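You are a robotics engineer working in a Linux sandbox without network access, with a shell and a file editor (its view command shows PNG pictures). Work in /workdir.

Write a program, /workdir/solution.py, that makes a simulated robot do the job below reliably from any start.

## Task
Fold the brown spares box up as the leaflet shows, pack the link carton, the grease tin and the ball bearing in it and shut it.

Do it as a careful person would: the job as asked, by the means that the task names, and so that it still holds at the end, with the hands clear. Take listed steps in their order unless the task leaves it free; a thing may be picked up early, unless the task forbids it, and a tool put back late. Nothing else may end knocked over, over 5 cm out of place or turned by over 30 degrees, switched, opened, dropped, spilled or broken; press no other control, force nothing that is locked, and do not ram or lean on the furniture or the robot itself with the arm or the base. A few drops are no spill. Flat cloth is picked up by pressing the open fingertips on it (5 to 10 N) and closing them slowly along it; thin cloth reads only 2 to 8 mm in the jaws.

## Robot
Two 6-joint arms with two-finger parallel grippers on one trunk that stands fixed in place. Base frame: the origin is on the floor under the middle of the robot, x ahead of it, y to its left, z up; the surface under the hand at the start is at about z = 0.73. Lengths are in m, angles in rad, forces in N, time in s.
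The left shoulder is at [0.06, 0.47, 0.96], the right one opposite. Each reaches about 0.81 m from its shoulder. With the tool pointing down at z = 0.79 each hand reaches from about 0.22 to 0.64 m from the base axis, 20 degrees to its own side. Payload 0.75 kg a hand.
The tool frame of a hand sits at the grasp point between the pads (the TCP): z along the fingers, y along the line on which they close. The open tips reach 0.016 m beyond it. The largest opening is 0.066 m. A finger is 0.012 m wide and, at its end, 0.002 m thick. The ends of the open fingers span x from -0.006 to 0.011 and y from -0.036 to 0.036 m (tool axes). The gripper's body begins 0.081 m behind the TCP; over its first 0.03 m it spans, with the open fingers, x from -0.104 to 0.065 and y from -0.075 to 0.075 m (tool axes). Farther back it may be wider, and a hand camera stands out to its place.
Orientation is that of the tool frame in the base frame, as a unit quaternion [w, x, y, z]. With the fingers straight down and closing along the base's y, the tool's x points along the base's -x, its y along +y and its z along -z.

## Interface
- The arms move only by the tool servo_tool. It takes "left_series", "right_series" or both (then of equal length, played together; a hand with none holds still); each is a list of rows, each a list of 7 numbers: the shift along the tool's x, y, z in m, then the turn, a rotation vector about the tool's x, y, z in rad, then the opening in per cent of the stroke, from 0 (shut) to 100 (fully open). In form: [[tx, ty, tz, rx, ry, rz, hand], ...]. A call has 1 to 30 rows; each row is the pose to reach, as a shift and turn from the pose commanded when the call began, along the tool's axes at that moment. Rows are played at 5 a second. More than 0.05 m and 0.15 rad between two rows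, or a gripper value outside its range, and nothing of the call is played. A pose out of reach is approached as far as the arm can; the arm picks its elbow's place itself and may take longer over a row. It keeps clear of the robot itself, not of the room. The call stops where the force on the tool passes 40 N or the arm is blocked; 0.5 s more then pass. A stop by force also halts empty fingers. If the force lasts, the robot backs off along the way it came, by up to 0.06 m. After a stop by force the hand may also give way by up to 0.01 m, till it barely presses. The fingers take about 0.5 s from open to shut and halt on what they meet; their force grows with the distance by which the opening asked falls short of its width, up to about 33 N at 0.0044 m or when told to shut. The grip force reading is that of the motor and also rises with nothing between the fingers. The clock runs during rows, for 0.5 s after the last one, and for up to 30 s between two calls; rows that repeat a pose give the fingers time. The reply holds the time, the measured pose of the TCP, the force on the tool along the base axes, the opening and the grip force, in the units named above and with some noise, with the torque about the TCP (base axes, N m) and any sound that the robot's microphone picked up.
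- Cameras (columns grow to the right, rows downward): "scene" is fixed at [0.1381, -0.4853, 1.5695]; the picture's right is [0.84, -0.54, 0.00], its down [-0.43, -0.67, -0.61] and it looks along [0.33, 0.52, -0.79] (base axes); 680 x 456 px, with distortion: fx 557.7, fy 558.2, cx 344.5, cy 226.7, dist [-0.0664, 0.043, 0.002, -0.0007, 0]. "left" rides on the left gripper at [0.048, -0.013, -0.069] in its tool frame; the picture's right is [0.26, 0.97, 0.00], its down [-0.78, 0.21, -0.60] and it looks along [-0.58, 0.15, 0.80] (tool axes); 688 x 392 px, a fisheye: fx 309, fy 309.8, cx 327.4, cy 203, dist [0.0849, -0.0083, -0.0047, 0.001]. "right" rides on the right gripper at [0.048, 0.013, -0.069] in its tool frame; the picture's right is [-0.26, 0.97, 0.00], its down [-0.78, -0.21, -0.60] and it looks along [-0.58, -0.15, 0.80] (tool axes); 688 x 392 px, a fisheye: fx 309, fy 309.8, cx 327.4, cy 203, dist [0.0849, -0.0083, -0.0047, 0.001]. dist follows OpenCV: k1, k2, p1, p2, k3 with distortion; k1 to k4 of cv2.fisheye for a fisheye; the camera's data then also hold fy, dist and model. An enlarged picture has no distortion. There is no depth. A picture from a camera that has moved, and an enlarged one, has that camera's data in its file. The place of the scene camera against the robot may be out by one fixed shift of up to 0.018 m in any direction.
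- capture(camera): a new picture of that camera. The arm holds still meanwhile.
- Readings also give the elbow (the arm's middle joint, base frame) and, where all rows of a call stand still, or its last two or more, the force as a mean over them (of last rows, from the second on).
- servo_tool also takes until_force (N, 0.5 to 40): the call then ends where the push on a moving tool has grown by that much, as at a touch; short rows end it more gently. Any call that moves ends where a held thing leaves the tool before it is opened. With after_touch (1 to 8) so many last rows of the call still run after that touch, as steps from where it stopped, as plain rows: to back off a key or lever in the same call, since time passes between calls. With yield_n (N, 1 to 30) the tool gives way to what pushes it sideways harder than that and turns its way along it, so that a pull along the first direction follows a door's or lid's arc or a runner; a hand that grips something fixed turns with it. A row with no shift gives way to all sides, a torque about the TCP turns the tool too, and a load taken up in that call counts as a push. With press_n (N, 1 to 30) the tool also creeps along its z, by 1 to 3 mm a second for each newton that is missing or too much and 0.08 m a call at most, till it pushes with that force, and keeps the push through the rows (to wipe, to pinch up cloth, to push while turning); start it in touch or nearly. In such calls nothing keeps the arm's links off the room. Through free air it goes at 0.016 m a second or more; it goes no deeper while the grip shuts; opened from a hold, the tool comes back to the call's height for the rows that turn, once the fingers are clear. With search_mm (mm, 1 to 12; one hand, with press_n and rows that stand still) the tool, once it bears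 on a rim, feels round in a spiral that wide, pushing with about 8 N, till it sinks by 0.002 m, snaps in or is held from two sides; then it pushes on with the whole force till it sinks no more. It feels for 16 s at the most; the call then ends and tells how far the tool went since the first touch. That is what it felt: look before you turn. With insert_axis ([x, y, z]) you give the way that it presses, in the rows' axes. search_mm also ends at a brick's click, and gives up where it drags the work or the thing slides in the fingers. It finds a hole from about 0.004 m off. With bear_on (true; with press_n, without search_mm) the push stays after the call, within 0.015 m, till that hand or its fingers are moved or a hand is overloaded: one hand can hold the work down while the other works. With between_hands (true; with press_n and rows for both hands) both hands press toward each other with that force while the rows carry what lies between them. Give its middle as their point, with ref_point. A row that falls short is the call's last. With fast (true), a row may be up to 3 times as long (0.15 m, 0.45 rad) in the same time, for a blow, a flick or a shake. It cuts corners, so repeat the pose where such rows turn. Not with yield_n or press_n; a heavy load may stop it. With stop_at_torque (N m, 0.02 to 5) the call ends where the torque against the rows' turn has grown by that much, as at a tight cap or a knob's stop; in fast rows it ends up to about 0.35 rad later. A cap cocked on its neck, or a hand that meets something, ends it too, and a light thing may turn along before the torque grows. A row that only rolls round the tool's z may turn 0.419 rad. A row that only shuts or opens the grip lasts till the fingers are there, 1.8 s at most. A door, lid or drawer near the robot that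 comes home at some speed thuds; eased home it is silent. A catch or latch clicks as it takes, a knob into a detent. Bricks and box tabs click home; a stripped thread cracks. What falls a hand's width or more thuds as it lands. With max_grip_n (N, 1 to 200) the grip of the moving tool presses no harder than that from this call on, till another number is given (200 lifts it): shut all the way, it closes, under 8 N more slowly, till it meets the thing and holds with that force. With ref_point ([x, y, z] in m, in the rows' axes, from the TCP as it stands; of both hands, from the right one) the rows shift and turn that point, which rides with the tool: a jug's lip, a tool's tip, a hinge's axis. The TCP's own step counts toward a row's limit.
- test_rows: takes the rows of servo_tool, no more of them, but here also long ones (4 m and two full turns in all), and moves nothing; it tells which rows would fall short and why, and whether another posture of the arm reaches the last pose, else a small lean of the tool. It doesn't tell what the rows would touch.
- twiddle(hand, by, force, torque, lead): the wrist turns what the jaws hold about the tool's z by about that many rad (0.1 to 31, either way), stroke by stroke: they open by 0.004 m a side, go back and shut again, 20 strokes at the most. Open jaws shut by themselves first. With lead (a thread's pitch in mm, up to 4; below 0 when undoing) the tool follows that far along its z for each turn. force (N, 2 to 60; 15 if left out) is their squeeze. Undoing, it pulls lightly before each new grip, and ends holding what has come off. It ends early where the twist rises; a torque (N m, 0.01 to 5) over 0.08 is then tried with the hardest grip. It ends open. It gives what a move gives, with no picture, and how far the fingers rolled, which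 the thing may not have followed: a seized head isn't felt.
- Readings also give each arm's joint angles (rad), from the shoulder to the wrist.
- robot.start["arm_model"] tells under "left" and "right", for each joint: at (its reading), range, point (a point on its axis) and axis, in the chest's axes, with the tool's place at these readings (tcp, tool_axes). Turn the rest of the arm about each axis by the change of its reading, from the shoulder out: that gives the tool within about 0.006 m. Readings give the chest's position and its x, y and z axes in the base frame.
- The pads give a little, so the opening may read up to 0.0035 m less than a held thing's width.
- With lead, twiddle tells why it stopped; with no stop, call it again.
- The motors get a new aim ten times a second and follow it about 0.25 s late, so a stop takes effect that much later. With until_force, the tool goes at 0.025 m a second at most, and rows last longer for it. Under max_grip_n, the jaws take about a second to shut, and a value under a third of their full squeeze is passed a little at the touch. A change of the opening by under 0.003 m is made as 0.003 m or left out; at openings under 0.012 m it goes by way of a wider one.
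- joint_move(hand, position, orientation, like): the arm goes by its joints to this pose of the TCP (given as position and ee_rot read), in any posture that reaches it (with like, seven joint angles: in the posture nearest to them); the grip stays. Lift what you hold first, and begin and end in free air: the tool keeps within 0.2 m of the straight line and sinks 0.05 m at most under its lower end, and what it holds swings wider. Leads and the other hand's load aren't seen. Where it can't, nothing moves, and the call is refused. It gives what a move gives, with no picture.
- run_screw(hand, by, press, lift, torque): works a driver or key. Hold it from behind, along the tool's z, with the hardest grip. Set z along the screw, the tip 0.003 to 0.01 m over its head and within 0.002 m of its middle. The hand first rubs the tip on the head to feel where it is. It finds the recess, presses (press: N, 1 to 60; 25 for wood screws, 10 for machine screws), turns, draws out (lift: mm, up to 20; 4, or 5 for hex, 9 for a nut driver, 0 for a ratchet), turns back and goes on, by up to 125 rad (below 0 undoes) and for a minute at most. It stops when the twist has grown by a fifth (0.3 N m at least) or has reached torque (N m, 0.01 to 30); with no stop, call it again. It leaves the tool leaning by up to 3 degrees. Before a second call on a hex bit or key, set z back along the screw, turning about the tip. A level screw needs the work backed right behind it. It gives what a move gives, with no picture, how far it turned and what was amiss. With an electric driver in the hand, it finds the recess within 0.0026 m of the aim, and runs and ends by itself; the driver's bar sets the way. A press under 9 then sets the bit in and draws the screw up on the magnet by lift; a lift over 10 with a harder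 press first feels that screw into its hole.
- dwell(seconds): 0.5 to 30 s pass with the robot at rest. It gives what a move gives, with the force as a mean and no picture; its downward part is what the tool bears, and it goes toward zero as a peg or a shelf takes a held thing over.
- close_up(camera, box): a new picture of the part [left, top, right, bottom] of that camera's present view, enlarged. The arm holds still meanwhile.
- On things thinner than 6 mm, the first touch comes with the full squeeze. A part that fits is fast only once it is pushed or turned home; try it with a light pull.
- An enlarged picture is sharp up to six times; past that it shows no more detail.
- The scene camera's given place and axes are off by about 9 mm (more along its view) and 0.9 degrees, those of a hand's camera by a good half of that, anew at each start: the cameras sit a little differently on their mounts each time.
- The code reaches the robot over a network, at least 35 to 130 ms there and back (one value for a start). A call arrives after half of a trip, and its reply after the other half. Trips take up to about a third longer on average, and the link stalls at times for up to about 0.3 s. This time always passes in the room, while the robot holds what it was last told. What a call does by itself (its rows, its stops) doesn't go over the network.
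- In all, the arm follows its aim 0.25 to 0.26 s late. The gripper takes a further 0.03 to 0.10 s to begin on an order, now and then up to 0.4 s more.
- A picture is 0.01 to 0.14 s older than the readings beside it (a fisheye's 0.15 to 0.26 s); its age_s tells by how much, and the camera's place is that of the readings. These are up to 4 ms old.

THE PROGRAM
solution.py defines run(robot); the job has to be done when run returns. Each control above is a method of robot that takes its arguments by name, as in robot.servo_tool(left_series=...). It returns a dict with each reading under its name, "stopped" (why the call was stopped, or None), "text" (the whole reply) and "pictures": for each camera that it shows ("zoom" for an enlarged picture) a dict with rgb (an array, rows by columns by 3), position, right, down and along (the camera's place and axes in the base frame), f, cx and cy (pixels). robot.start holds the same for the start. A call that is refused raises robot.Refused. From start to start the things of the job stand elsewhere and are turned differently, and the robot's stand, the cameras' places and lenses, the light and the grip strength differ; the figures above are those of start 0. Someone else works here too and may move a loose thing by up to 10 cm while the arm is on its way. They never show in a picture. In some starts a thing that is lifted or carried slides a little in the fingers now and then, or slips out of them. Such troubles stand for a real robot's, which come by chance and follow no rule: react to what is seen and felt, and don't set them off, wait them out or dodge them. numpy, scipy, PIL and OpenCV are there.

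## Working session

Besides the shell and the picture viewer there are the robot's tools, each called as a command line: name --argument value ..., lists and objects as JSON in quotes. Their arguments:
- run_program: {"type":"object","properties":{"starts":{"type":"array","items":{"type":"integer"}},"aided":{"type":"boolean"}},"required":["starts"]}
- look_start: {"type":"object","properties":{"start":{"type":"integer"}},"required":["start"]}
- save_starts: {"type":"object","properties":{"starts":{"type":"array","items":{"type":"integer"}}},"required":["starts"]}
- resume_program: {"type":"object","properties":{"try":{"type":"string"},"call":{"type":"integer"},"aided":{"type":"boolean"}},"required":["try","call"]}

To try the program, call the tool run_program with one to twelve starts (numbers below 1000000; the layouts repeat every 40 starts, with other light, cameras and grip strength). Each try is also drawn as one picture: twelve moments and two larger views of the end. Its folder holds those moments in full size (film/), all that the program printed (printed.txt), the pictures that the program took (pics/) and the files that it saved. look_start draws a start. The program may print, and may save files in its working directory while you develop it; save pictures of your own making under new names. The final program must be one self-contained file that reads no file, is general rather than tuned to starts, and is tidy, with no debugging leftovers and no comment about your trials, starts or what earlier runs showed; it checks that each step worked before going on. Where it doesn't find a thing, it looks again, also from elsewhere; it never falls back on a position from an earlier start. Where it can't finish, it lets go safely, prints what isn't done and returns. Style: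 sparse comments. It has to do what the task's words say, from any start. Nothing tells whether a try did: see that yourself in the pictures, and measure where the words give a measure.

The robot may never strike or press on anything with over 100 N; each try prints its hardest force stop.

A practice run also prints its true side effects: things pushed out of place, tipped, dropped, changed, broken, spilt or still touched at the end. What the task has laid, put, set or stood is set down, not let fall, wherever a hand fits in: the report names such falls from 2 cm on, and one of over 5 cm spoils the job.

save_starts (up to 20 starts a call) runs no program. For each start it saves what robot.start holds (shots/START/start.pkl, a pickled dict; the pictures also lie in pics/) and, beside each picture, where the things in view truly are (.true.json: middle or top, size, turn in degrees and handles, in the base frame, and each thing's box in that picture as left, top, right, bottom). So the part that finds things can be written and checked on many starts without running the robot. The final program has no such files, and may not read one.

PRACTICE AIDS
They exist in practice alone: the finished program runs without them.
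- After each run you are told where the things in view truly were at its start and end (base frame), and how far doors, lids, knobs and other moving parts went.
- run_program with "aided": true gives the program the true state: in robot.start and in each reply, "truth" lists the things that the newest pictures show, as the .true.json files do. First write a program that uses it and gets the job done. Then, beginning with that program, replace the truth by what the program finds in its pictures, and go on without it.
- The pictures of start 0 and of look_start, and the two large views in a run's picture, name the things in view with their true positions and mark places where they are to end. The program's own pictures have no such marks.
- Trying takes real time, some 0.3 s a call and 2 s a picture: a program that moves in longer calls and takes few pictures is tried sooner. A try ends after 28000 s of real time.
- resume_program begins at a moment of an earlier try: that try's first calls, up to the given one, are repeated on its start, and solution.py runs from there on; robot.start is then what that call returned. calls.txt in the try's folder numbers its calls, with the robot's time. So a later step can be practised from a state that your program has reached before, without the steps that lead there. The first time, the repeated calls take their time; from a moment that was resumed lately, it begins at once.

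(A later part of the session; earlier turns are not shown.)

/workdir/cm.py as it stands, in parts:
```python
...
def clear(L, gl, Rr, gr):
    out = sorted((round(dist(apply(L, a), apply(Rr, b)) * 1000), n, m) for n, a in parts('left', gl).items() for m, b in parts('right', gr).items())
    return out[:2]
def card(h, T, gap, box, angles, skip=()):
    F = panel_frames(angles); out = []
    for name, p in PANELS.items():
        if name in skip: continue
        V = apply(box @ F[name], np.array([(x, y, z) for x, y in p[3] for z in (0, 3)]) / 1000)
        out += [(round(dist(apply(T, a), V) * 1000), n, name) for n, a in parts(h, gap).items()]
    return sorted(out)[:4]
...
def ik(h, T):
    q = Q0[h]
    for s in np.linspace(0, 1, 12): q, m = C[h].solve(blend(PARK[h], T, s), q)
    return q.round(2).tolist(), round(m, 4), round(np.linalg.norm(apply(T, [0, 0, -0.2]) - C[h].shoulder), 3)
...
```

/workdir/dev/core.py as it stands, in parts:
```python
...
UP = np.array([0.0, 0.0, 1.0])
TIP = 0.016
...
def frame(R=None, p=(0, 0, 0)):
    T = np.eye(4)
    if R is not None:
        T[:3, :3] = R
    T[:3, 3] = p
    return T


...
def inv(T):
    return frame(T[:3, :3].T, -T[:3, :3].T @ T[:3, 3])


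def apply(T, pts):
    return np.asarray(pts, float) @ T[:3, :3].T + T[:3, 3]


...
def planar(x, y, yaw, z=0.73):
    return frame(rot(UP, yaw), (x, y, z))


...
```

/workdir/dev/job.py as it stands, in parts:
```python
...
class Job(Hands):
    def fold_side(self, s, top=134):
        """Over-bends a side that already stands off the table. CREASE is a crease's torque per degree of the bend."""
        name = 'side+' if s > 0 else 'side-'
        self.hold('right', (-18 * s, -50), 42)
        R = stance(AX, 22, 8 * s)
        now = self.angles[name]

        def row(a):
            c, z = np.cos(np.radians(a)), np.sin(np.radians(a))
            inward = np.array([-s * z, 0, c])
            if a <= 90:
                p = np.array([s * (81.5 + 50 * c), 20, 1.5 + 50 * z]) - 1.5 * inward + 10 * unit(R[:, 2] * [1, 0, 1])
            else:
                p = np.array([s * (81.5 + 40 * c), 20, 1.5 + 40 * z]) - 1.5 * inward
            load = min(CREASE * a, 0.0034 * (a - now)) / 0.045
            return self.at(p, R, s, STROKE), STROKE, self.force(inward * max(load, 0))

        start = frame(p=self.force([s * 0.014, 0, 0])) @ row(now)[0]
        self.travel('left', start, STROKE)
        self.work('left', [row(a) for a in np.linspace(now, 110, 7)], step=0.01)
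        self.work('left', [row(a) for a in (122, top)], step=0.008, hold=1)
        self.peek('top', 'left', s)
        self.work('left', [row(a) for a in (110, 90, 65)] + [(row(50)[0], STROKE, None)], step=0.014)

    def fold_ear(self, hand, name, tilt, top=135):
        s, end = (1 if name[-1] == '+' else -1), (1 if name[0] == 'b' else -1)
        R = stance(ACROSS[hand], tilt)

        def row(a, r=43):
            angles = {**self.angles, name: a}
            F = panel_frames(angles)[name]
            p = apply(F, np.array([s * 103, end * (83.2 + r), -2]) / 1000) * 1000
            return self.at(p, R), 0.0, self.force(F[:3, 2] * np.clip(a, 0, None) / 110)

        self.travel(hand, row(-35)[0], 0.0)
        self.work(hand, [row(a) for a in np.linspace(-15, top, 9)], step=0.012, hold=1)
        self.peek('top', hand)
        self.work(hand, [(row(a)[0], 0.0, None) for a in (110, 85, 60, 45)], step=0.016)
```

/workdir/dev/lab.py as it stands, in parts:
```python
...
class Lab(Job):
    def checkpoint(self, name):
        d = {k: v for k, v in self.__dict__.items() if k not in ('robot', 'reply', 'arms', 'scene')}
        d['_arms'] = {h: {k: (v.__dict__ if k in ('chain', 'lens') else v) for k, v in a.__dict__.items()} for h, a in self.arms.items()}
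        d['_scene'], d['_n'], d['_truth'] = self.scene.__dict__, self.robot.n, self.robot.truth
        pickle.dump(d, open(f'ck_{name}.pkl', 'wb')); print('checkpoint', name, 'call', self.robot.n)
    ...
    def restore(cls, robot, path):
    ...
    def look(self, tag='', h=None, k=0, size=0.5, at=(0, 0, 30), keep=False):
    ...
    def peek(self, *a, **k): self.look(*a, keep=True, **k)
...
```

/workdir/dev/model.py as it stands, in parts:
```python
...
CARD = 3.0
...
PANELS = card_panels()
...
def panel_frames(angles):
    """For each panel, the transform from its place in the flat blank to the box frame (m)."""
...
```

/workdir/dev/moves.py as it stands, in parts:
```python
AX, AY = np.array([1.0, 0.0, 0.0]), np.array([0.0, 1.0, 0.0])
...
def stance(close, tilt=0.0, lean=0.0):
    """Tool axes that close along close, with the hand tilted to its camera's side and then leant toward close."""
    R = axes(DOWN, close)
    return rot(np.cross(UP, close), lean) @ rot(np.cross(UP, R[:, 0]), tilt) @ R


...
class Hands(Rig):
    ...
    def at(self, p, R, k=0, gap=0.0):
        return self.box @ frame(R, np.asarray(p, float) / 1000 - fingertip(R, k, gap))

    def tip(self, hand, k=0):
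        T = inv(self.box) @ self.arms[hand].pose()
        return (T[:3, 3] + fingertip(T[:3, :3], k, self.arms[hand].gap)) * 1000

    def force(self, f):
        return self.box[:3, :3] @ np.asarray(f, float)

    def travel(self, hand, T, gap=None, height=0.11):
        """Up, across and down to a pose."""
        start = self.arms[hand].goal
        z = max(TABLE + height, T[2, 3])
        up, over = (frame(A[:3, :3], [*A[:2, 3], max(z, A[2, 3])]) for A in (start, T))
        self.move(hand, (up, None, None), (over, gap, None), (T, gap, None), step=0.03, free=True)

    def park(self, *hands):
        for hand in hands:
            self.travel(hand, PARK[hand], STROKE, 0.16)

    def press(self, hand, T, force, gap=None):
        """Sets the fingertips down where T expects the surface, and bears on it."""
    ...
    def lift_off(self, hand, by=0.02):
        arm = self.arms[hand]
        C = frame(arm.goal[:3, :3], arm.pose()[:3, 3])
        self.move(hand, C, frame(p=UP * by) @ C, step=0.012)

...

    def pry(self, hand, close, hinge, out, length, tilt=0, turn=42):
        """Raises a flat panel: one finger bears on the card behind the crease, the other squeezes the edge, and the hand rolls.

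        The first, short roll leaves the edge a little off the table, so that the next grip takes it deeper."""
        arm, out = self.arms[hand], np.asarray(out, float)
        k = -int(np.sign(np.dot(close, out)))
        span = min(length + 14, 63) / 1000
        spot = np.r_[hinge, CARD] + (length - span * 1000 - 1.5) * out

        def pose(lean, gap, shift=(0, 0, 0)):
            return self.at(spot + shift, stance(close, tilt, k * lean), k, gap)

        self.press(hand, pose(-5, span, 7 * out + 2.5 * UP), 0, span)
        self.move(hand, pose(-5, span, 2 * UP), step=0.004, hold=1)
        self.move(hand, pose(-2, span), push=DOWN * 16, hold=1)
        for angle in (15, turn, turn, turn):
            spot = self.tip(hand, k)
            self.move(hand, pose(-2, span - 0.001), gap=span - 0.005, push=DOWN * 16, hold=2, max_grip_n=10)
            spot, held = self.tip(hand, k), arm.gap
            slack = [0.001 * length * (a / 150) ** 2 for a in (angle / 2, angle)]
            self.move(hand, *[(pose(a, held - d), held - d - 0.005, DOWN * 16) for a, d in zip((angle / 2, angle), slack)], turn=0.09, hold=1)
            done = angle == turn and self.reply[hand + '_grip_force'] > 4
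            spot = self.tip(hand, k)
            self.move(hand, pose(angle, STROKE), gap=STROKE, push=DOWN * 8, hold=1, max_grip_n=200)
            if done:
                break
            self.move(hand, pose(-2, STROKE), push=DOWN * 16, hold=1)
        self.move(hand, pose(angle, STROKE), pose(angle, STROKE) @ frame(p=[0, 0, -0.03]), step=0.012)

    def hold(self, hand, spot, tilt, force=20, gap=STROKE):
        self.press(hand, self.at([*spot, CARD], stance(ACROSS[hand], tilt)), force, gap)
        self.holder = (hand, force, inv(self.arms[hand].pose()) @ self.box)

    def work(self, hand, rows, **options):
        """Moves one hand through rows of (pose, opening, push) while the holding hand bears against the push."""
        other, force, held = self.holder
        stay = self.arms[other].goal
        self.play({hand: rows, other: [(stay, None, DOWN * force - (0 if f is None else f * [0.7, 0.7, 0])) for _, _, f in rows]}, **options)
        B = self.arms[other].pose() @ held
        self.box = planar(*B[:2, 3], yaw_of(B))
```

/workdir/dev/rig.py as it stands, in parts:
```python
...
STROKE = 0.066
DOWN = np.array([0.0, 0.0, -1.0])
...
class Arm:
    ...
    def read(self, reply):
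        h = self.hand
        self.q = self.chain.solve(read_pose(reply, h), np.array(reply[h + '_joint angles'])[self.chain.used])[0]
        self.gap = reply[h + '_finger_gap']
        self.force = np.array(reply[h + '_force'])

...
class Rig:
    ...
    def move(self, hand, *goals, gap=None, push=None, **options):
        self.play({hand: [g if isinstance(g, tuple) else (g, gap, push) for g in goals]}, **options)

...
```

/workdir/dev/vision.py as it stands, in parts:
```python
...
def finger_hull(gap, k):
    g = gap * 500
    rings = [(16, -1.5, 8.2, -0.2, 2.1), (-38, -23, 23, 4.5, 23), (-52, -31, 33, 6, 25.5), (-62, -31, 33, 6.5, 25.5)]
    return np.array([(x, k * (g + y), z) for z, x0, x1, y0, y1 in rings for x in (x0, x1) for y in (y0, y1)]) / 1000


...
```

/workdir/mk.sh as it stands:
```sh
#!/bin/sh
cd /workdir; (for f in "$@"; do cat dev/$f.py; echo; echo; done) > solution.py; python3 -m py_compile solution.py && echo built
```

resume_program --try "025_start12" --call 48 --aided true

```text
start 12: the program ran to its end; ended at 181 s after 65 calls; force stops 0; side effects: none; picture: runs/029_start12/film.png
truly, at the start (base frame, m): brown spares box middle [0.421, 0.032, 0.731], turned -1.0 degrees; link carton middle [0.562, -0.223, 0.739], turned -148.0 degrees; brown spares box inside top [0.421, 0.034, 0.733], turned -1.0 degrees; grease tin middle [0.316, -0.218, 0.739], turned 109.0 degrees; ball bearing middle [0.461, -0.201, 0.739], turned -28.0 degrees; brown spares box left side middle [0.314, 0.034, 0.731], turned to 0.0 degrees (shut 90.0, open 0.0); brown spares box left back ear middle [0.316, 0.145, 0.731], turned to 0.0 degrees (shut 90.0, open 0.0); brown spares box back wall middle [0.423, 0.144, 0.731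], turned to -0.0 degrees (shut 90.0, open 0.0); wheel fork middle [0.404, -0.439, 0.751], turned -88.0 degrees; brown spares box left front ear middle [0.312, -0.078, 0.731], turned to -0.0 degrees (shut 90.0, open 0.0); brown spares box left lid wing middle [0.329, 0.255, 0.731], turned to 0.0 degrees (shut 90.0, open 0.0); brown spares box inner wall middle [0.417, -0.136, 0.731], turned to 0.0 degrees (shut 90.0, open 0.0); brown spares box front wall middle [0.418, -0.08, 0.731], turned to -0.0 degrees (shut 90.0, open 0.0); brown spares box lid middle [0.425, 0.25, 0.731], turned to 0.0 degrees (shut 90.0, open 0.0); wheel fork middle [0.274, -0.437, 0.751], turned -92.0 degrees; wheel fork middle [0.404, -0.509, 0.751], turned -93.0 degrees
truly, at the end (base frame, m): brown spares box middle [0.38, 0.166, 0.732], turned -1.0 degrees; link carton middle [0.562, -0.223, 0.739], turned -148.0 degrees; brown spares box inside top [0.38, 0.167, 0.733], turned -1.0 degrees; grease tin middle [0.316, -0.218, 0.739], turned 109.0 degrees; ball bearing middle [0.461, -0.201, 0.739], turned -28.0 degrees; wheel fork middle [0.274, -0.511, 0.751], turned -87.0 degrees; wheel fork middle [0.274, -0.437, 0.751], turned -92.0 degrees; brown spares box lid flap middle [0.388, 0.486, 0.732], turned to 0.1 degrees (shut 90.0, open 0.0); brown spares box left lid wing middle [0.289, 0.389, 0.732], turned to 0.0 degrees (shut 90.0, open 0.0); wheel fork middle [0.404, -0.509, 0.751], turned -93.0 degrees; polish bottle middle [0.4, 0.668, 0.77], turned -90.0 degrees; wheel fork middle [0.404, -0.439, 0.751], turned -88.0 degrees; felt wheel middle [0.322, 0.704, 0.739], turned 90.0 degrees; brown spares box lid middle [0.386, 0.384, 0.732], turned to -0.0 degrees (shut 90.0,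 open 0.0); compound bar middle [0.405, 0.739, 0.766], turned -98.0 degrees; brown spares box left back ear middle [0.279, 0.279, 0.743], turned to 1.2 degrees (shut 90.0, open 0.0)
truly, parts that move: brown spares box left side turns from 90 (shut) to 0 (open) degrees: 0 at the start, 0 to 57.9 on the way, 25.7 at the end; brown spares box left back ear turns from 90 (shut) to 0 (open) degrees: 0 at the start, 0 to 1.2 on the way, 1.2 at the end; brown spares box back wall turns from 90 (shut) to 0 (open) degrees: -0 at the start, -0 to 0.8 on the way, 0 at the end; brown spares box left front ear turns from 90 (shut) to 0 (open) degrees: -0 at the start, -0 to 1.3 on the way, 1.2 at the end; brown spares box left lid wing turns from 90 (shut) to 0 (open) degrees: 0 at the start, 0 to 0 on the way, 0 at the end; brown spares box inner wall turns from 90 (shut) to 0 (open) degrees: 0 at the start, -1.4 to 31.7 on the way, 9.6 at the end; brown spares box front wall turns from 90 (shut) to 0 (open) degrees: -0 at the start, -0.9 to 0.3 on the way, 0.2 at the end; brown spares box lid turns from 90 (shut) to 0 (open) degrees: 0 at the start, 0 to 0 on the way, -0 at the end
d1,-2,-0 r-0.1,0.2,0.7
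   63l 2.1,-201.6,1.4 / 2.9,-136.3,3.1 g65.3/0 F2,-2,16 d2,-3,-0 r0.6,-0.4,0.6
   64l 2.5,-195.5,0.1 / 3.0,-136.5,2.8 g59.0/0 F1,-1,21 d-0,1,-1 r-0.5,-0.3,0.6
   65l 3.4,-171.2,43.9 / 4.7,-140.7,4.5 g49.8/6 F1,-3,17 d1,-3,1 r0.6,0.1,1.3
   66l 4.8,-181.7,54.9 / 5.4,-141.7,3.5 g65.1/0 F-4,4,8 d0,-1,-1 r0.2,0.0,0.5
   67l -2.7,-160.0,68.1 / -2.5,-119.3,16.2 g65.9/0 F3,-2,-3 d-1,-2,-6 r-0.1,0.3,0.1
inner  | inner=10 top=8 ????? | off [-9. 18.] 1 z10 tilt3
   73l 75.1,0.2,12.3 / 137.9,0.5,6.4 g63.0/0 F-4,4,1 d1,0,-0 r0.3,0.2,-0.3
   74l 75.3,-0.8,6.0 / 138.1,-0.6,0.7 g63.0/0 F-1,2,7 d1,-1,3 r-0.2,0.0,-0.2
   75l 73.4,-0.6,5.7 / 136.7,-0.3,0.7 g63.4/1 F8,-4,3 d6,-1,1 r-0.5,-0.3,-0.2
   76l 72.5,0.3,3.6 / 134.8,1.3,1.9 g62.4/0 F7,-4,19 d5,1,1 r-0.4,-0.5,-0.9
   77l 72.4,0.4,3.7 / 131.3,1.0,1.5 g59.0/0 F1,1,20 d-2,0,0 r0.1,-0.1,-0.6
   78l 72.2,0.3,3.7 / 126.1,0.6,17.5 g55.6/7 F0,0,21 d-1,0,-1 r0.6,0.4,-0.4
   79l 71.1,-0.1,3.8 / 134.5,-0.2,20.2 g65.5/0 F-5,2,5 d-1,-0,-0 r0.5,0.3,0.1
   80l 71.9,-0.1,3.6 / 137.3,-0.1,0.9 g65.5/0 F-5,4,21 d-0,-0,-0 r0.4,0.2,-0.1
   81l 73.6,-0.1,3.5 / 131.9,0.1,0.8 g58.4/0 F3,-1,22 d0,0,-0 r0.6,0.1,-0.2
   82l 73.6,-0.4,4.1 / 109.6,-0.4,36.3 g48.3/0 F-6,4,23 d-2,-0,-1 r0.1,0.5,-0.0
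   83l 73.4,-0.7,4.1 / 121.6,-0.6,47.6 g64.9/0 F-5,2,10 d-1,-0,-0 r0.0,0.2,-0.1
   84l 74.6,-1.5,3.7 / 139.9,-1.3,1.2 g65.3/0 F-1,0,19 d1,-1,-0 r0.2,0.1,-0.1
   85l 74.7,-1.3,3.5 / 132.6,-1.1,0.6 g58.0/4 F-1,-0,24 d-2,0,-1 r0.8,0.1,-0.2
   86l 74.1,-1.5,4.3 / 110.5,-1.4,36.9 g48.9/0 F-5,4,21 d-2,-0,-1 r0.1,0.7,-0.1
   87l 74.4,-2.2,4.2 / 122.7,-1.8,48.1 g65.3/0 F-4,4,9 d-0,-1,-0 r-0.2,0.3,-0.4
   88l 75.3,-3.1,3.5 / 140.7,-2.5,1.3 g65.5/0 F0,-0,18 d1,-1,-1 r-0.0,-0.4,-0.5
   89l 75.5,-2.8,3.6 / 134.0,-2.7,0.9 g58.6/1 F0,1,25 d-1,0,-0 r0.6,0.1,-0.1
   90l 75.6,-3.3,4.1 / 111.1,-3.2,36.0 g47.7/0 F-4,2,19 d-2,-0,-2 r0.1,0.5,-0.1
   91l 75.4,-3.8,4.2 / 123.7,-3.5,47.8 g65.1/0 F-6,4,12 d-1,-0,-0 r-0.1,0.3,-0.2
   92l 76.6,-4.1,3.4 / 142.3,-3.9,0.8 g65.7/0 F-0,-0,18 d1,-1,-1 r0.3,-0.3,-0.2
   93l 55.7,-3.3,20.5 / 104.7,-3.0,64.6 g65.9/0 F2,-3,-3 d0,0,-6 r0.0,0.3,-0.2
far  | inner=10 side+=4 top=8 ???? | off [-0.  1.] 0 
near  |  ?????????? | off [ 2. -1.] 1 
['own spares box', 'link carton', 'res box inside', 'grease tin', 'ball bearing', 'wheel fork', 'wheel fork', 's box lid flap', ' left lid wing', 'wheel fork', 'polish bottle', 'wheel fork', 'felt wheel', 'spares box lid', 'compound bar', ' left back ear']
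checkpoint pried call 113
```

```bash
cd /workdir && head -17 runs/029_start12/printed.txt | cut -c1-100
```

```text
   51l -0.1,-193.9,4.9 / -0.5,-131.1,10.6 g63.0/0 F-3,6,1 d-0,1,-2 r-0.3,0.1,-0.3
   52l 0.6,-197.0,11.2 / 0.9,-134.3,16.7 g63.0/0 F-2,5,1 d1,-2,4 r0.0,-0.1,0.2
   53l -1.0,-196.8,0.2 / -0.6,-134.2,5.7 g62.8/0 F-2,2,6 d-1,-2,2 r0.1,0.2,0.4
   54l -1.6,-195.2,0.3 / -0.9,-132.0,5.1 g63.4/1 F4,-8,2 d-2,-6,0 r0.7,-0.1,0.5
   55l -1.6,-193.3,1.7 / -1.1,-130.9,3.3 g62.4/0 F4,-9,15 d-2,-5,1 r0.6,-0.3,0.4
   56l -1.6,-191.3,1.0 / -1.3,-130.8,3.3 g60.5/9 F-0,1,20 d-0,1,-0 r-0.1,0.1,0.4
   57l -1.8,-187.7,18.2 / -1.5,-130.2,3.4 g59.4/9 F1,-1,18 d-0,1,-0 r-0.4,0.3,0.5
   58l -1.5,-193.9,19.9 / -1.4,-130.2,3.3 g65.9/0 F-3,5,7 d0,-0,-0 r-0.4,0.1,0.1
   59l -1.5,-196.5,0.2 / -1.0,-130.7,3.0 g65.9/0 F-2,5,20 d0,-1,-1 r-0.3,0.2,0.5
   60l -1.3,-192.4,0.4 / -0.9,-131.7,3.1 g60.7/8 F0,0,25 d-0,-1,-0 r-0.4,0.0,0.5
   61l 0.0,-162.1,40.5 / 0.5,-133.1,3.5 g47.0/0 F-0,3,18 d1,1,-2 r0.1,0.0,0.5
   62l 1.0,-175.4,54.9 / 1.8,-134.9,3.5 g65.5/0 F-3,5,6 d1,-2,-0 r-0.1,0.2,0.7
   63l 2.1,-201.6,1.4 / 2.9,-136.3,3.1 g65.3/0 F2,-2,16 d2,-3,-0 r0.6,-0.4,0.6
   64l 2.5,-195.5,0.1 / 3.0,-136.5,2.8 g59.0/0 F1,-1,21 d-0,1,-1 r-0.5,-0.3,0.6
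   65l 3.4,-171.2,43.9 / 4.7,-140.7,4.5 g49.8/6 F1,-3,17 d1,-3,1 r0.6,0.1,1.3
   66l 4.8,-181.7,54.9 / 5.4,-141.7,3.5 g65.1/0 F-4,4,8 d0,-1,-1 r0.2,0.0,0.5
   67l -2.7,-160.0,68.1 / -2.5,-119.3,16.2 g65.9/0 F3,-2,-3 d-1,-2,-6 r-0.1,0.3,0.1
```

```bash
cd /workdir && python3 - <<'E'
s=open('dev/moves.py').read()
i=s.index("    def pry("); j=s.index("    def hold(")
s=s[:i]+'''    def pry(self, hand, close, hinge, out, length, tilt=0, turn=42):
        """Raises a flat panel: one finger bears on the card behind the crease, the other squeezes the edge, and the hand rolls."""
        arm, out = self.arms[hand], np.asarray(out, float)
        k = -int(np.sign(np.dot(close, out)))
        span = min(length + 15, 66) / 1000
        spot = np.r_[hinge, CARD] + (length - span * 1000) * out
        load = DOWN * 18 - self.force(out * 4.5)

        def pose(lean, gap, shift=(0, 0, 0)):
            return self.at(spot + shift, stance(close, tilt, k * lean), k, gap)

        self.press(hand, pose(-4.5, span, 6 * out + 2 * UP), 0, span)
        self.move(hand, pose(-4.5, span, 2 * UP), push=-self.force(out * 2), step=0.004, hold=1)
        self.move(hand, pose(-2, span), push=load, hold=1)
        self.move(hand, pose(-2, span - 0.002), gap=0, push=load, hold=4, max_grip_n=11)
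        spot, held = self.tip(hand, k), arm.gap
        self.move(hand, *[pose(a, held - 0.001 * length * (a / 140) ** 2) for a in (turn / 2, turn)], gap=0, push=load, turn=0.08, hold=1)
        spot, held = self.tip(hand, k), arm.gap
        self.move(hand, pose(turn, STROKE), gap=STROKE, push=DOWN * 4, hold=1, max_grip_n=200)
        self.move(hand, pose(turn, STROKE) @ frame(p=[0, 0, -0.03]), step=0.012)
        return held * 1000 > length - 10

'''+s[j:]
open('dev/moves.py','w').write(s)
E
cat > dev/e17.py <<'E'
def run(robot):
    g = Lab.restore(robot, '/workdir/runs/025_start12/ck_dragged.pkl')
    g.trace = 'l'
    g.pry('left', AY, (0, -136.6), -AY, 53.4, 12, 44); g.look('inner')
    g.pry('left', AX, (81.5, 0), AX, 50.1); g.look('far')
    g.pry('left', AX, (-81.5, 0), -AX, 50.1); g.look('near'); g.park('left')
    g.checkpoint('pried')
E
./mk.sh core model vision kin rig calib moves job lab e17
```

```text
built
```

resume_program --try "025_start12" --call 48 --aided true

```text
start 12: the program ran to its end; ended at 137 s after 42 calls; force stops 0; side effects: none; picture: runs/030_start12/film.png
truly, at the start (base frame, m): brown spares box middle [0.421, 0.032, 0.731], turned -1.0 degrees; link carton middle [0.562, -0.223, 0.739], turned -148.0 degrees; brown spares box inside top [0.421, 0.034, 0.733], turned -1.0 degrees; grease tin middle [0.316, -0.218, 0.739], turned 109.0 degrees; ball bearing middle [0.461, -0.201, 0.739], turned -28.0 degrees; brown spares box left side middle [0.314, 0.034, 0.731], turned to 0.0 degrees (shut 90.0, open 0.0); brown spares box left back ear middle [0.316, 0.145, 0.731], turned to 0.0 degrees (shut 90.0, open 0.0); brown spares box back wall middle [0.423, 0.144, 0.731], turned to -0.0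 degrees (shut 90.0, open 0.0); wheel fork middle [0.404, -0.439, 0.751], turned -88.0 degrees; brown spares box left front ear middle [0.312, -0.078, 0.731], turned to -0.0 degrees (shut 90.0, open 0.0); brown spares box left lid wing middle [0.329, 0.255, 0.731], turned to 0.0 degrees (shut 90.0, open 0.0); brown spares box inner wall middle [0.417, -0.136, 0.731], turned to 0.0 degrees (shut 90.0, open 0.0); brown spares box front wall middle [0.418, -0.08, 0.731], turned to -0.0 degrees (shut 90.0, open 0.0); brown spares box lid middle [0.425, 0.25, 0.731], turned to 0.0 degrees (shut 90.0, open 0.0); wheel fork middle [0.274, -0.437, 0.751], turned -92.0 degrees; wheel fork middle [0.404, -0.509, 0.751], turned -93.0 degrees
truly, at the end (base frame, m): brown spares box middle [0.383, 0.168, 0.732], turned -4.0 degrees; link carton middle [0.562, -0.223, 0.739], turned -148.0 degrees; brown spares box inside top [0.384, 0.17, 0.733], turned -4.0 degrees; grease tin middle [0.316, -0.218, 0.739], turned 109.0 degrees; ball bearing middle [0.461, -0.201, 0.739], turned -28.0 degrees; wheel fork middle [0.274, -0.511, 0.751], turned -87.0 degrees; wheel fork middle [0.274, -0.437, 0.751], turned -92.0 degrees; brown spares box left lid wing middle [0.304, 0.396, 0.732], turned to 0.0 degrees (shut 90.0, open 0.0); wheel fork middle [0.404, -0.509, 0.751], turned -93.0 degrees; brown spares box lid flap middle [0.407, 0.488, 0.732], turned to 0.0 degrees (shut 90.0, open 0.0); polish bottle middle [0.4, 0.668, 0.77], turned -90.0 degrees; wheel fork middle [0.404, -0.439, 0.751], turned -88.0 degrees; felt wheel middle [0.322, 0.704, 0.739], turned 90.0 degrees; brown spares box lid middle [0.4, 0.386, 0.732], turned to -0.0 degrees (shut 90.0, open 0.0); compound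 bar middle [0.405, 0.739, 0.766], turned -98.0 degrees; brown spares box left back ear middle [0.286, 0.287, 0.736], turned to 0.1 degrees (shut 90.0, open 0.0)
truly, parts that move: brown spares box left side turns from 90 (shut) to 0 (open) degrees: 0 at the start, 0 to 9.7 on the way, 9.7 at the end; brown spares box left back ear turns from 90 (shut) to 0 (open) degrees: 0 at the start, 0 to 0.1 on the way, 0.1 at the end; brown spares box back wall turns from 90 (shut) to 0 (open) degrees: -0 at the start, -0 to 0.1 on the way, 0 at the end; brown spares box left front ear turns from 90 (shut) to 0 (open) degrees: -0 at the start, -0 to -0 on the way, 0 at the end; brown spares box left lid wing turns from 90 (shut) to 0 (open) degrees: 0 at the start, 0 to 0 on the way, 0 at the end; brown spares box inner wall turns from 90 (shut) to 0 (open) degrees: 0 at the start, -0.1 to 34.1 on the way, 11.4 at the end; brown spares box front wall turns from 90 (shut) to 0 (open) degrees: -0 at the start, -1.5 to 0.1 on the way, 0.1 at the end; brown spares box lid turns from 90 (shut) to 0 (open) degrees: 0 at the start, 0 to 0 on the way, -0 at the end
   51l 0.7,-195.2,4.8 / 0.6,-129.5,10.2 g65.9/0 F-2,4,-0 d1,0,-2 r-0.2,-0.2,-0.0
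   52l 0.2,-196.4,5.2 / 0.1,-130.7,10.3 g65.9/0 F2,-2,-1 d0,-1,-2 r0.1,-0.1,-0.1
   53l -0.2,-196.5,0.1 / -0.1,-130.8,5.2 g65.9/0 F-4,5,5 d-0,-1,2 r0.1,0.0,0.1
   54l -0.2,-194.8,0.3 / 0.1,-129.0,5.2 g65.9/0 F4,-8,2 d-0,-5,0 r0.3,-0.3,0.2
   55l -0.8,-191.2,1.0 / -0.6,-126.1,3.4 g65.1/0 F1,-9,19 d-1,-2,0 r-0.1,-0.1,0.2
   56l -0.9,-189.6,0.8 / -0.8,-126.1,3.3 g63.6/10 F2,-10,24 d-1,-2,0 r-0.3,-0.1,0.1
   57l -0.9,-167.1,40.4 / -0.7,-130.3,4.8 g51.2/6 F2,-8,15 d0,-2,-1 r0.1,0.3,0.1
   58l 0.0,-177.3,50.4 / 0.2,-130.1,4.7 g65.7/0 F-2,2,2 d1,0,-0 r0.1,0.1,0.1
   59l -7.4,-157.3,66.8 / -7.1,-109.8,21.2 g65.9/0 F2,-2,-1 d-0,0,-5 r-0.1,0.3,0.3
inner  | inner=11 top=3 ????? | off [-3. 19.] -1 
   65l 71.4,0.0,10.0 / 137.0,0.1,4.7 g65.9/0 F-4,3,1 d-1,0,-2 r0.2,0.0,-0.1
   66l 71.3,-0.4,11.1 / 137.0,-0.3,5.6 g65.9/0 F-1,1,-1 d-1,-0,-1 r0.4,0.0,-0.1
   67l 73.1,-0.4,5.6 / 138.4,-0.5,0.5 g65.5/0 F-2,2,5 d1,-0,3 r0.0,-0.1,0.1
   68l 70.4,-0.4,5.4 / 136.1,-0.3,0.8 g65.9/0 F8,-2,3 d4,-1,1 r-0.5,-0.2,-0.1
   69l 70.2,0.4,3.5 / 135.2,0.5,1.4 g65.1/0 F10,-3,25 d4,0,1 r-0.2,-0.3,-0.1
   70l 70.0,0.1,3.7 / 131.7,0.4,1.4 g61.7/9 F10,-1,26 d3,0,1 r0.1,-0.1,-0.3
   71l 72.9,-0.6,4.4 / 82.8,-0.8,12.8 g13.0/0 F2,-0,11 d-13,0,-14 r1.5,0.6,0.9
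   72l 74.6,-1.2,5.4 / 123.5,-0.6,49.6 g65.9/0 F-2,3,2 d2,-0,1 r-0.1,0.1,-0.5
   73l 54.3,0.0,21.4 / 103.7,0.3,65.1 g65.9/0 F2,-2,-2 d2,0,-5 r0.5,0.6,-0.2
far  | inner=11 side+=7 top=3 ???? | off [ 1. -1.] 0 
   79l -137.0,-1.0,6.4 / -71.3,-1.1,11.7 g65.9/0 F0,-1,1 d1,-1,-0 r-0.1,0.0,0.1
   80l -137.1,-0.5,-2.0 / -71.5,-0.2,3.3 g65.9/0 F-1,1,6 d1,-0,0 r-0.2,0.0,-0.3
   81l -135.5,-1.1,-1.3 / -69.8,-1.0,3.1 g65.9/0 F-9,2,5 d-4,-1,-2 r0.7,0.3,-0.1
   82l -134.4,-1.3,1.5 / -69.5,-1.1,3.4 g64.9/0 F-10,4,25 d-3,-1,1 r0.4,0.1,-0.2
   83l -130.1,-0.8,1.1 / -69.0,-0.8,3.2 g61.1/9 F-8,-0,28 d-2,-1,0 r0.0,-0.1,-0.0
   84l -95.4,0.7,26.0 / -71.3,1.0,4.8 g32.1/0 F-2,-2,12 d7,1,-7 r-0.6,-0.7,-0.5
   85l -119.6,1.7,48.3 / -71.4,2.0,4.5 g65.1/0 F4,-3,8 d0,1,-1 r0.2,-0.1,-0.3
   86l -99.4,0.4,68.6 / -50.4,0.3,24.6 g65.9/0 F-1,1,-0 d1,-1,-3 r-0.1,0.2,0.1
near  | inner=11 side+=7 side-=10 top=4 ??? | off [-2.  2.] 0 
checkpoint pried call 90
```

```bash
cd /workdir && cat > dev/e17.py <<'E'
def run(robot):
    g = Lab.restore(robot, '/workdir/runs/030_start12/ck_pried.pkl')
    g.trace = 'l'
    g.pry('left', AX, (81.5, 0), AX, 50.1); g.look('far')
    g.pry('left', AX, (-81.5, 0), -AX, 50.1); g.look('near'); g.park('left')
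    g.checkpoint('pried')
E
./mk.sh core model vision kin rig calib moves job lab e17
```

```text
built
```

resume_program --try "030_start12" --call 90 --aided true

```text
start 12: the program ran to its end; ended at 176 s after 27 calls; force stops 0; side effects: none; picture: runs/031_start12/film.png
truly, at the start (base frame, m): brown spares box middle [0.421, 0.032, 0.731], turned -1.0 degrees; link carton middle [0.562, -0.223, 0.739], turned -148.0 degrees; brown spares box inside top [0.421, 0.034, 0.733], turned -1.0 degrees; grease tin middle [0.316, -0.218, 0.739], turned 109.0 degrees; ball bearing middle [0.461, -0.201, 0.739], turned -28.0 degrees; brown spares box left side middle [0.314, 0.034, 0.731], turned to 0.0 degrees (shut 90.0, open 0.0); brown spares box left back ear middle [0.316, 0.145, 0.731], turned to 0.0 degrees (shut 90.0, open 0.0); brown spares box back wall middle [0.423, 0.144, 0.731], turned to -0.0 degrees (shut 90.0, open 0.0); wheel fork middle [0.404, -0.439, 0.751], turned -88.0 degrees; brown spares box left front ear middle [0.312, -0.078, 0.731], turned to -0.0 degrees (shut 90.0, open 0.0); brown spares box left lid wing middle [0.329, 0.255, 0.731], turned to 0.0 degrees (shut 90.0, open 0.0); brown spares box inner wall middle [0.417, -0.136, 0.731], turned to 0.0 degrees (shut 90.0, open 0.0); brown spares box front wall middle [0.418, -0.08, 0.731], turned to -0.0 degrees (shut 90.0, open 0.0); brown spares box lid middle [0.425, 0.25, 0.731], turned to 0.0 degrees (shut 90.0, open 0.0); wheel fork middle [0.274, -0.437, 0.751], turned -92.0 degrees; wheel fork middle [0.404, -0.509, 0.751], turned -93.0 degrees
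truly, at the end (base frame, m): brown spares box middle [0.389, 0.173, 0.732], turned -3.0 degrees; link carton middle [0.562, -0.223, 0.739], turned -148.0 degrees; brown spares box inside top [0.389, 0.175, 0.733], turned -3.0 degrees; grease tin middle [0.316, -0.218, 0.739], turned 109.0 degrees; ball bearing middle [0.461, -0.201, 0.739], turned -28.0 degrees; wheel fork middle [0.274, -0.511, 0.751], turned -87.0 degrees; wheel fork middle [0.274, -0.437, 0.751], turned -92.0 degrees; brown spares box left lid wing middle [0.305, 0.4, 0.732], turned to 0.0 degrees (shut 90.0, open 0.0); wheel fork middle [0.404, -0.509, 0.751], turned -93.0 degrees; brown spares box lid flap middle [0.407, 0.493, 0.732], turned to 0.0 degrees (shut 90.0, open 0.0); polish bottle middle [0.4, 0.668, 0.77], turned -90.0 degrees; wheel fork middle [0.404, -0.439, 0.751], turned -88.0 degrees; felt wheel middle [0.322, 0.704, 0.739], turned 90.0 degrees; brown spares box lid middle [0.401, 0.391, 0.732], turned to -0.0 degrees (shut 90.0, open 0.0); brown spares box left back ear middle [0.292, 0.29, 0.745], turned to 0.1 degrees (shut 90.0, open 0.0); compound bar middle [0.405, 0.739, 0.766], turned -98.0 degrees
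truly, parts that move: brown spares box left side turns from 90 (shut) to 0 (open) degrees: 0 at the start, 0 to 67.8 on the way, 31.5 at the end; brown spares box left back ear turns from 90 (shut) to 0 (open) degrees: 0 at the start, 0 to 0.1 on the way, 0.1 at the end; brown spares box back wall turns from 90 (shut) to 0 (open) degrees: -0 at the start, -0 to 0.1 on the way, 0 at the end; brown spares box left front ear turns from 90 (shut) to 0 (open) degrees: -0 at the start, -0 to -0 on the way, 0 at the end; brown spares box left lid wing turns from 90 (shut) to 0 (open) degrees: 0 at the start, 0 to 0 on the way, 0 at the end; brown spares box inner wall turns from 90 (shut) to 0 (open) degrees: 0 at the start, -0.1 to 34.1 on the way, 11.4 at the end; brown spares box front wall turns from 90 (shut) to 0 (open) degrees: -0 at the start, -1.5 to 0.1 on the way, 0.1 at the end; brown spares box lid turns from 90 (shut) to 0 (open) degrees: 0 at the start, 0 to 0 on the way, -0 at the end
   93l 71.0,0.4,9.6 / 136.7,0.3,4.3 g65.9/0 F1,-0,-0 d-1,0,-3 r0.2,0.1,0.0
   94l 72.1,1.0,10.9 / 137.7,1.0,5.6 g65.9/0 F-3,3,0 d0,1,-1 r0.1,0.4,0.1
   95l 73.3,-0.8,5.3 / 138.8,-0.8,0.6 g65.7/0 F-0,-0,7 d1,-1,3 r-0.4,-0.2,-0.1
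   96l 71.4,-0.3,5.0 / 137.2,-0.2,0.8 g65.9/0 F9,-3,3 d5,-1,0 r-0.8,-0.4,-0.1
   97l 69.9,0.6,3.8 / 135.0,1.1,2.1 g65.1/0 F10,-4,24 d3,1,1 r-0.5,-0.3,-0.5
   98l 69.4,0.6,3.9 / 129.9,1.0,1.8 g60.5/9 F8,-1,22 d2,1,1 r-0.1,-0.1,-0.4
   99l 72.6,1.3,4.9 / 109.0,1.5,37.9 g49.1/6 F8,-3,15 d1,1,-1 r-0.2,0.4,-0.2
   100l 72.3,0.1,4.7 / 121.2,0.4,48.6 g65.7/0 F-3,1,2 d-0,-1,-0 r0.0,0.1,-0.2
   101l 53.4,2.9,21.1 / 102.8,2.9,64.7 g65.9/0 F2,-1,-1 d1,1,-6 r0.5,0.6,-0.1
far  | inner=11 side+=26 side-=10 top=4 ???? | off [-11.   3.] -1 
   107l -137.3,-0.5,-2.0 / -71.8,-0.3,3.3 g65.7/0 F-1,1,6 d0,-0,0 r-0.1,0.2,-0.2
   108l -128.6,-2.0,0.4 / -63.0,-1.3,5.7 g65.9/0 F-2,1,1 d3,-2,1 r-0.2,-0.3,-0.6
   109l -128.4,0.5,0.8 / -63.1,0.9,3.3 g65.3/0 F-6,4,23 d3,0,0 r-0.2,0.2,-0.4
   110l -127.7,0.5,1.0 / -63.0,1.0,3.3 g64.7/9 F-5,2,24 d3,1,0 r-0.0,-0.2,-0.4
   111l -103.9,0.3,41.3 / -64.2,0.3,5.0 g53.8/7 F-8,2,22 d1,-1,-0 r0.4,-0.1,-0.1
   112l -112.4,1.2,48.3 / -65.1,1.6,4.5 g64.5/0 F2,-2,9 d0,1,-1 r0.8,-0.1,-0.3
   113l -94.9,1.8,66.0 / -46.8,1.9,21.6 g65.5/0 F0,0,-2 d-2,2,-6 r0.7,0.4,-0.1
near  | inner=11 side+=26 side-=32 top=4 ??? | off [17.  2.] 2 
checkpoint pried call 117
```

```bash
cd /workdir && python3 - <<'E'
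s=open('dev/moves.py').read()
i=s.index("        self.move(hand, pose(-2, span), push=load, hold=1)"); j=s.index("    def hold(")
s=s[:i]+'''        for angle in (21, turn, turn, turn):
            self.move(hand, pose(-2, span), gap=span, push=load, hold=1)
            self.move(hand, pose(-2, span - 0.002), gap=0, push=load, hold=4, max_grip_n=11)
            spot, held = self.tip(hand, k), arm.gap
            self.move(hand, *[pose(a, held - 0.001 * length * (a / 140) ** 2) for a in (angle / 2, angle)], gap=0, push=load, turn=0.08, hold=1)
            spot, span, held = self.tip(hand, k), STROKE, arm.gap * 1000 > length - 8 and self.reply[hand + '_grip_force'] > 3
            self.move(hand, pose(angle, STROKE), gap=STROKE, push=DOWN * 5, hold=1, max_grip_n=200)
            if angle == turn or not held:
                break
        self.move(hand, pose(angle, STROKE) @ frame(p=[0, 0, -0.03]), step=0.012)
        return held and angle == turn

'''+s[j:]
s=s.replace("for angle in (21, turn, turn, turn):","for angle in (17, turn):").replace("out * 4.5","out * 3")
open('dev/moves.py','w').write(s)
E
cat > dev/e17.py <<'E'
def run(robot):
    g = Lab.restore(robot, '/workdir/runs/031_start12/ck_pried.pkl')
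    for s in (-1, 1):
        g.trace = 'lr' if s<0 else 'l'
        g.fold_side(s); g.trace=''; g.move('left', frame(p=[0, 0.03, 0.08]) @ g.arms['left'].goal); g.lift_off('right'); g.look('side')
        g.move('left', frame(p=[0, 0.1, 0.05]) @ g.arms['left'].goal)
    g.park('right', 'left')
    g.checkpoint('sides')
E
./mk.sh core model vision kin rig calib moves job lab e17
```

```text
built
```

resume_program --try "031_start12" --call 117 --aided true

```text
start 12: the program ran to its end; ended at 238 s after 39 calls; force stops 0; side effects: none; picture: runs/032_start12/film.png
truly, at the start (base frame, m): brown spares box middle [0.421, 0.032, 0.731], turned -1.0 degrees; link carton middle [0.562, -0.223, 0.739], turned -148.0 degrees; brown spares box inside top [0.421, 0.034, 0.733], turned -1.0 degrees; grease tin middle [0.316, -0.218, 0.739], turned 109.0 degrees; ball bearing middle [0.461, -0.201, 0.739], turned -28.0 degrees; brown spares box left side middle [0.314, 0.034, 0.731], turned to 0.0 degrees (shut 90.0, open 0.0); brown spares box left back ear middle [0.316, 0.145, 0.731], turned to 0.0 degrees (shut 90.0, open 0.0); brown spares box back wall middle [0.423, 0.144, 0.731], turned to -0.0 degrees (shut 90.0, open 0.0); wheel fork middle [0.404, -0.439, 0.751], turned -88.0 degrees; brown spares box left front ear middle [0.312, -0.078, 0.731], turned to -0.0 degrees (shut 90.0, open 0.0); brown spares box left lid wing middle [0.329, 0.255, 0.731], turned to 0.0 degrees (shut 90.0, open 0.0); brown spares box inner wall middle [0.417, -0.136, 0.731], turned to 0.0 degrees (shut 90.0, open 0.0); brown spares box front wall middle [0.418, -0.08, 0.731], turned to -0.0 degrees (shut 90.0, open 0.0); brown spares box lid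 middle [0.425, 0.25, 0.731], turned to 0.0 degrees (shut 90.0, open 0.0); wheel fork middle [0.274, -0.437, 0.751], turned -92.0 degrees; wheel fork middle [0.404, -0.509, 0.751], turned -93.0 degrees
truly, at the end (base frame, m): brown spares box middle [0.389, 0.174, 0.732], turned -3.0 degrees; link carton middle [0.562, -0.223, 0.739], turned -148.0 degrees; brown spares box inside top [0.389, 0.176, 0.733], turned -3.0 degrees; grease tin middle [0.316, -0.218, 0.739], turned 109.0 degrees; ball bearing middle [0.461, -0.201, 0.739], turned -28.0 degrees; wheel fork middle [0.274, -0.511, 0.751], turned -87.0 degrees; wheel fork middle [0.274, -0.437, 0.751], turned -92.0 degrees; brown spares box left lid wing middle [0.304, 0.4, 0.732], turned to 0.0 degrees (shut 90.0, open 0.0); brown spares box lid flap middle [0.405, 0.494, 0.732], turned to 0.0 degrees (shut 90.0, open 0.0); wheel fork middle [0.404, -0.509, 0.751], turned -93.0 degrees; polish bottle middle [0.4, 0.668, 0.77], turned -90.0 degrees; wheel fork middle [0.404, -0.439, 0.751], turned -88.0 degrees; felt wheel middle [0.322, 0.704, 0.739], turned 90.0 degrees; brown spares box lid middle [0.4, 0.392, 0.731], turned to 0.0 degrees (shut 90.0, open 0.0); brown spares box left back ear middle [0.304, 0.29, 0.755], turned to -0.7 degrees (shut 90.0, open 0.0); compound bar middle [0.405, 0.739, 0.766], turned -98.0 degrees
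truly, parts that move: brown spares box left side turns from 90 (shut) to 0 (open) degrees: 0 at the start, 0 to 134.5 on the way, 69.2 at the end; brown spares box left back ear turns from 90 (shut) to 0 (open) degrees: 0 at the start, -0.7 to 0.1 on the way, -0.7 at the end; brown spares box back wall turns from 90 (shut) to 0 (open) degrees: -0 at the start, -0 to -0 on the way, -0 at the end; brown spares box left front ear turns from 90 (shut) to 0 (open) degrees: -0 at the start, -0.7 to -0 on the way, -0.7 at the end; brown spares box left lid wing turns from 90 (shut) to 0 (open) degrees: 0 at the start, 0 to 0 on the way, 0 at the end; brown spares box inner wall turns from 90 (shut) to 0 (open) degrees: 0 at the start, 0 to 11.4 on the way, 11.4 at the end; brown spares box front wall turns from 90 (shut) to 0 (open) degrees: -0 at the start, -0 to 0.1 on the way, 0 at the end; brown spares box lid turns from 90 (shut) to 0 (open) degrees: 0 at the start, 0 to 0 on the way, 0 at the end
   120r 49.7,-49.7,8.8 / -16.2,-50.1,8.8 g65.9/0 F-3,-3,0 d-1,0,-1 r-0.3,0.0,-0.3
   121r 50.9,-49.2,10.5 / -15.0,-49.0,10.7 g65.9/0 F-0,-1,-1 d0,1,1 r-0.0,0.1,0.3
   122r 52.8,-48.7,3.4 / -13.1,-48.7,3.3 g65.9/0 F-1,-2,1 d2,1,2 r0.2,-0.0,-0.0
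   123r 52.9,-49.8,3.1 / -12.8,-49.2,3.4 g65.7/0 F1,5,23 d0,-1,-0 r0.2,-0.0,0.5
   125l -71.1,17.7,39.3 / -5.7,17.3,47.9 g65.9/2 F-6,-0,0 d-2,-2,-1 r0.6,-0.1,0.1
   125r 53.2,-50.1,3.2 / -12.7,-49.5,3.3 g65.9/0 F1,-2,25 d0,-1,-0 r0.2,0.4,0.4
   126l -55.2,18.2,30.6 / 10.1,17.9,39.5 g65.9/2 F-6,1,5 d-0,-2,-1 r0.3,-0.2,0.1
   126r 53.0,-49.8,3.0 / -12.9,-49.2,3.3 g65.9/0 F1,-2,25 d0,-1,-0 r0.2,0.3,0.4
top tip [-55.1  18.2  30.6] F [-5.6  1.2  4.7] gap 66 | inner=11 side+=26 side-=134 top=4 ?? | off [-0.  0.] 0 
   130l -112.6,20.8,25.8 / -47.8,21.0,34.9 g65.5/0 F1,0,0 d1,1,-3 r-0.0,0.1,-0.2
   130r 53.0,-49.4,3.0 / -12.9,-48.9,3.1 g65.9/0 F-5,-5,25 d0,-1,-0 r0.1,0.3,0.4
side  | inner=11 side+=26 side-=69 top=4 ?? | off [-0.  0.] 0 
   142l 4.8,22.9,40.0 / 70.0,23.2,30.3 g65.9/1 F9,-2,-3 d1,3,-9 r0.3,0.1,-0.4
   143l -6.4,22.4,36.1 / 58.9,23.0,27.2 g65.9/1 F11,-2,0 d4,3,-4 r-0.4,-0.1,-0.4
top tip [59.  23.2 27.2] F [10.6 -2.4  0. ] gap 66 | bear+=-2 fear+=-2 inner=11 side+=136 side-=69 top=4 ?? | off [1. 2.] 0 
   147l 47.5,20.3,37.0 / 112.3,20.0,27.3 g65.5/0 F-3,1,1 d-1,0,-1 r0.5,0.1,0.0
side  | inner=11 side+=70 side-=69 top=4 ??? | off [1. 1.] 0 
checkpoint sides call 156
```

```bash
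cd /workdir && python3 - <<'E'
s=open('dev/moves.py').read()
i=s.index("    def hold(")
s=s[:i]+'''    def stick(self, hand, p, tilt):
        """A stance at this point with the hand tilted toward its own shoulder."""
        d = apply(inv(self.box), self.arms[hand].chain.shoulder) - np.asarray(p, float) / 1000
        return stance([d[1], -d[0], 0], tilt)

    def against(self, name, angles, spot, R, k=0, gap=0.0):
        """The pose in which finger k (0: both) just touches the outside of a panel, its tip level with a spot of it."""
        F = panel_frames(angles)[name]
        T = frame(R, apply(F, np.r_[spot, 0] / 1000) - R @ [0.0033, k * gap / 2, TIP])
        V = np.array([finger_hull(gap, side) for side in ([k] if k else [-1, 1])])
        s = np.linspace(0, 1, 40)[:, None, None, None]
        P = apply(inv(F) @ T, (V[:, :4] * (1 - s) + V[:, 4:8] * s).reshape(-1, 3))
        outline = np.array(PANELS[name][3], np.float32)
        depth = max(p[2] for p in P if cv2.pointPolygonTest(outline, (p[0] * 1000, p[1] * 1000), False) >= 0)
        return self.box @ frame(p=-depth * F[:3, 2]) @ T

    def hold(self, hand, spot, R, force=20, gap=0.0):
        self.press(hand, self.at([*spot, CARD], R), force, gap)
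        self.holder = (hand, force, inv(self.arms[hand].pose()) @ self.box)

'''+s[s.index("    def work("):]
open('dev/moves.py','w').write(s)
s=open('dev/job.py').read()
s=s.replace("self.hold('right', (-18 * s, -50), 42)","self.hold('right', (-18 * s, -50), stance(-AX, 42), gap=STROKE)")
s=s[:s.index("    def fold_ear")]+'''    def fold_ear(self, hand, name, tilt, top=138):
        s, end = (1 if name[-1] == '+' else -1), (1 if name[0] == 'b' else -1)
        R = self.stick(hand, (s * 70, end * 100, 0), tilt)

        def row(a, load=True):
            angles = {**self.angles, name: a}
            push = self.force(panel_frames(angles)[name][:3, 2] * max(a, 0) / 90) if load else None
            return self.against(name, angles, (s * 110, end * 124), R), 0.0, push

        now = self.angles.get(name, 0)
        self.travel(hand, row(now - 20)[0], 0.0)
        self.work(hand, [row(a) for a in np.linspace(now, top, 9)], step=0.012, hold=1)
        self.peek('top', hand)
        self.work(hand, [row(a, False) for a in (115, 90, 65, 50)], step=0.016)
'''
open('dev/job.py','w').write(s)
E
cat > dev/e17.py <<'E'
def run(robot):
    g = Lab.restore(robot, '/workdir/runs/032_start12/ck_sides.pkl')
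    g.hold('right', (0, -45), stance(-AX, 42), 15)
    for n in ('bear-', 'bear+'): g.fold_ear('left', n, 20)
    g.park('left'); g.lift_off('right'); g.look('back ears'); g.park('right')
    g.checkpoint('back')
    g.hold('left', (0, 25), stance(AX, 30), 15)
    for n in ('fear-', 'fear+'): g.fold_ear('right', n, 42)
    g.park('right'); g.lift_off('left'); g.look('front ears'); g.park('left')
    g.checkpoint('ears')
E
./mk.sh core model vision kin rig calib moves job lab e17
cat > /tmp/a.py <<'E'
import sys; sys.path.insert(0,'/workdir')
from cm import *
class R_: start=st
g=Job(R_()); g.box=box=planar(0.389,0.174,-3); g.angles={'side+':70,'side-':70}
for hand,names,tilt,H in (('left',('bear-','bear+'),20,g.at((0,-45,3),stance(-AX,42))),('right',('fear-','fear+'),42,g.at((0,25,3),stance(AX,30)))):
  for name in names:
    s, end = (1 if name[-1] == '+' else -1), (1 if name[0] == 'b' else -1)
    R=g.stick(hand,(s*70,end*100,0),tilt)
    for a in (-20,60,138):
        T=g.against(name,{**g.angles,name:a},(s*110,end*124),R)
        print(name,a,(apply(inv(box)@T,[0.003,0,TIP])*1000).round(),ik(hand,T)[1:],(clear(T,0,H,0) if hand=='left' else clear(H,0,T,0))[0],card(hand,T,0,box,{**g.angles,name:a},(name,))[0])
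E
python3 /tmp/a.py
```

```text
built
bear- -20 [-121.  115.   18.] (np.float64(0.0001), np.float64(0.206)) (113, 'dummy', 'dummy') (29, 'fa', 'side-')
bear- 60 [-64. 114.  38.] (np.float64(0.0001), np.float64(0.254)) (99, 'dummy', 'dummy') (34, 'fa', 'back')
bear- 138 [-58.  59.  40.] (np.float64(0.0002), np.float64(0.29)) (47, 'dummy', 'dummy') (18, 'fa', 'side-')
bear+ -20 [140. 108.  11.] (np.float64(0.0), np.float64(0.442)) (110, 'bar', 'dummy') (18, 'fa', 'side+')
bear+ 60 [ 65. 115.  38.] (np.float64(0.0), np.float64(0.369)) (87, 'bar', 'dummy') (33, 'fb', 'back')
bear+ 138 [62. 57. 39.] (np.float64(0.0), np.float64(0.392)) (30, 'bar', 'dummy') (26, 'fb', 'side+')
fear- -20 [-118. -116.   19.] (np.float64(0.0001), np.float64(0.433)) (127, 'dummy', 'dummy') (38, 'fa', 'front')
fear- 60 [ -61. -108.   40.] (np.float64(0.0002), np.float64(0.458)) (102, 'dummy', 'dummy') (33, 'fa', 'front')
fear- 138 [-63. -55.  39.] (np.float64(0.0), np.float64(0.507)) (58, 'dummy', 'dummy') (8, 'fb', 'side-')
fear+ -20 [ 159. -100.    4.] (np.float64(0.0171), np.float64(0.583)) (109, 'dummy', 'bar') (17, 'cam', 'inner')
fear+ 60 [  63. -112.   39.] (np.float64(0.0002), np.float64(0.513)) (90, 'dummy', 'dummy') (32, 'fa', 'front')
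fear+ 138 [ 63. -56.  39.] (np.float64(0.0), np.float64(0.561)) (41, 'dummy', 'bar') (27, 'fa', 'side+')
```

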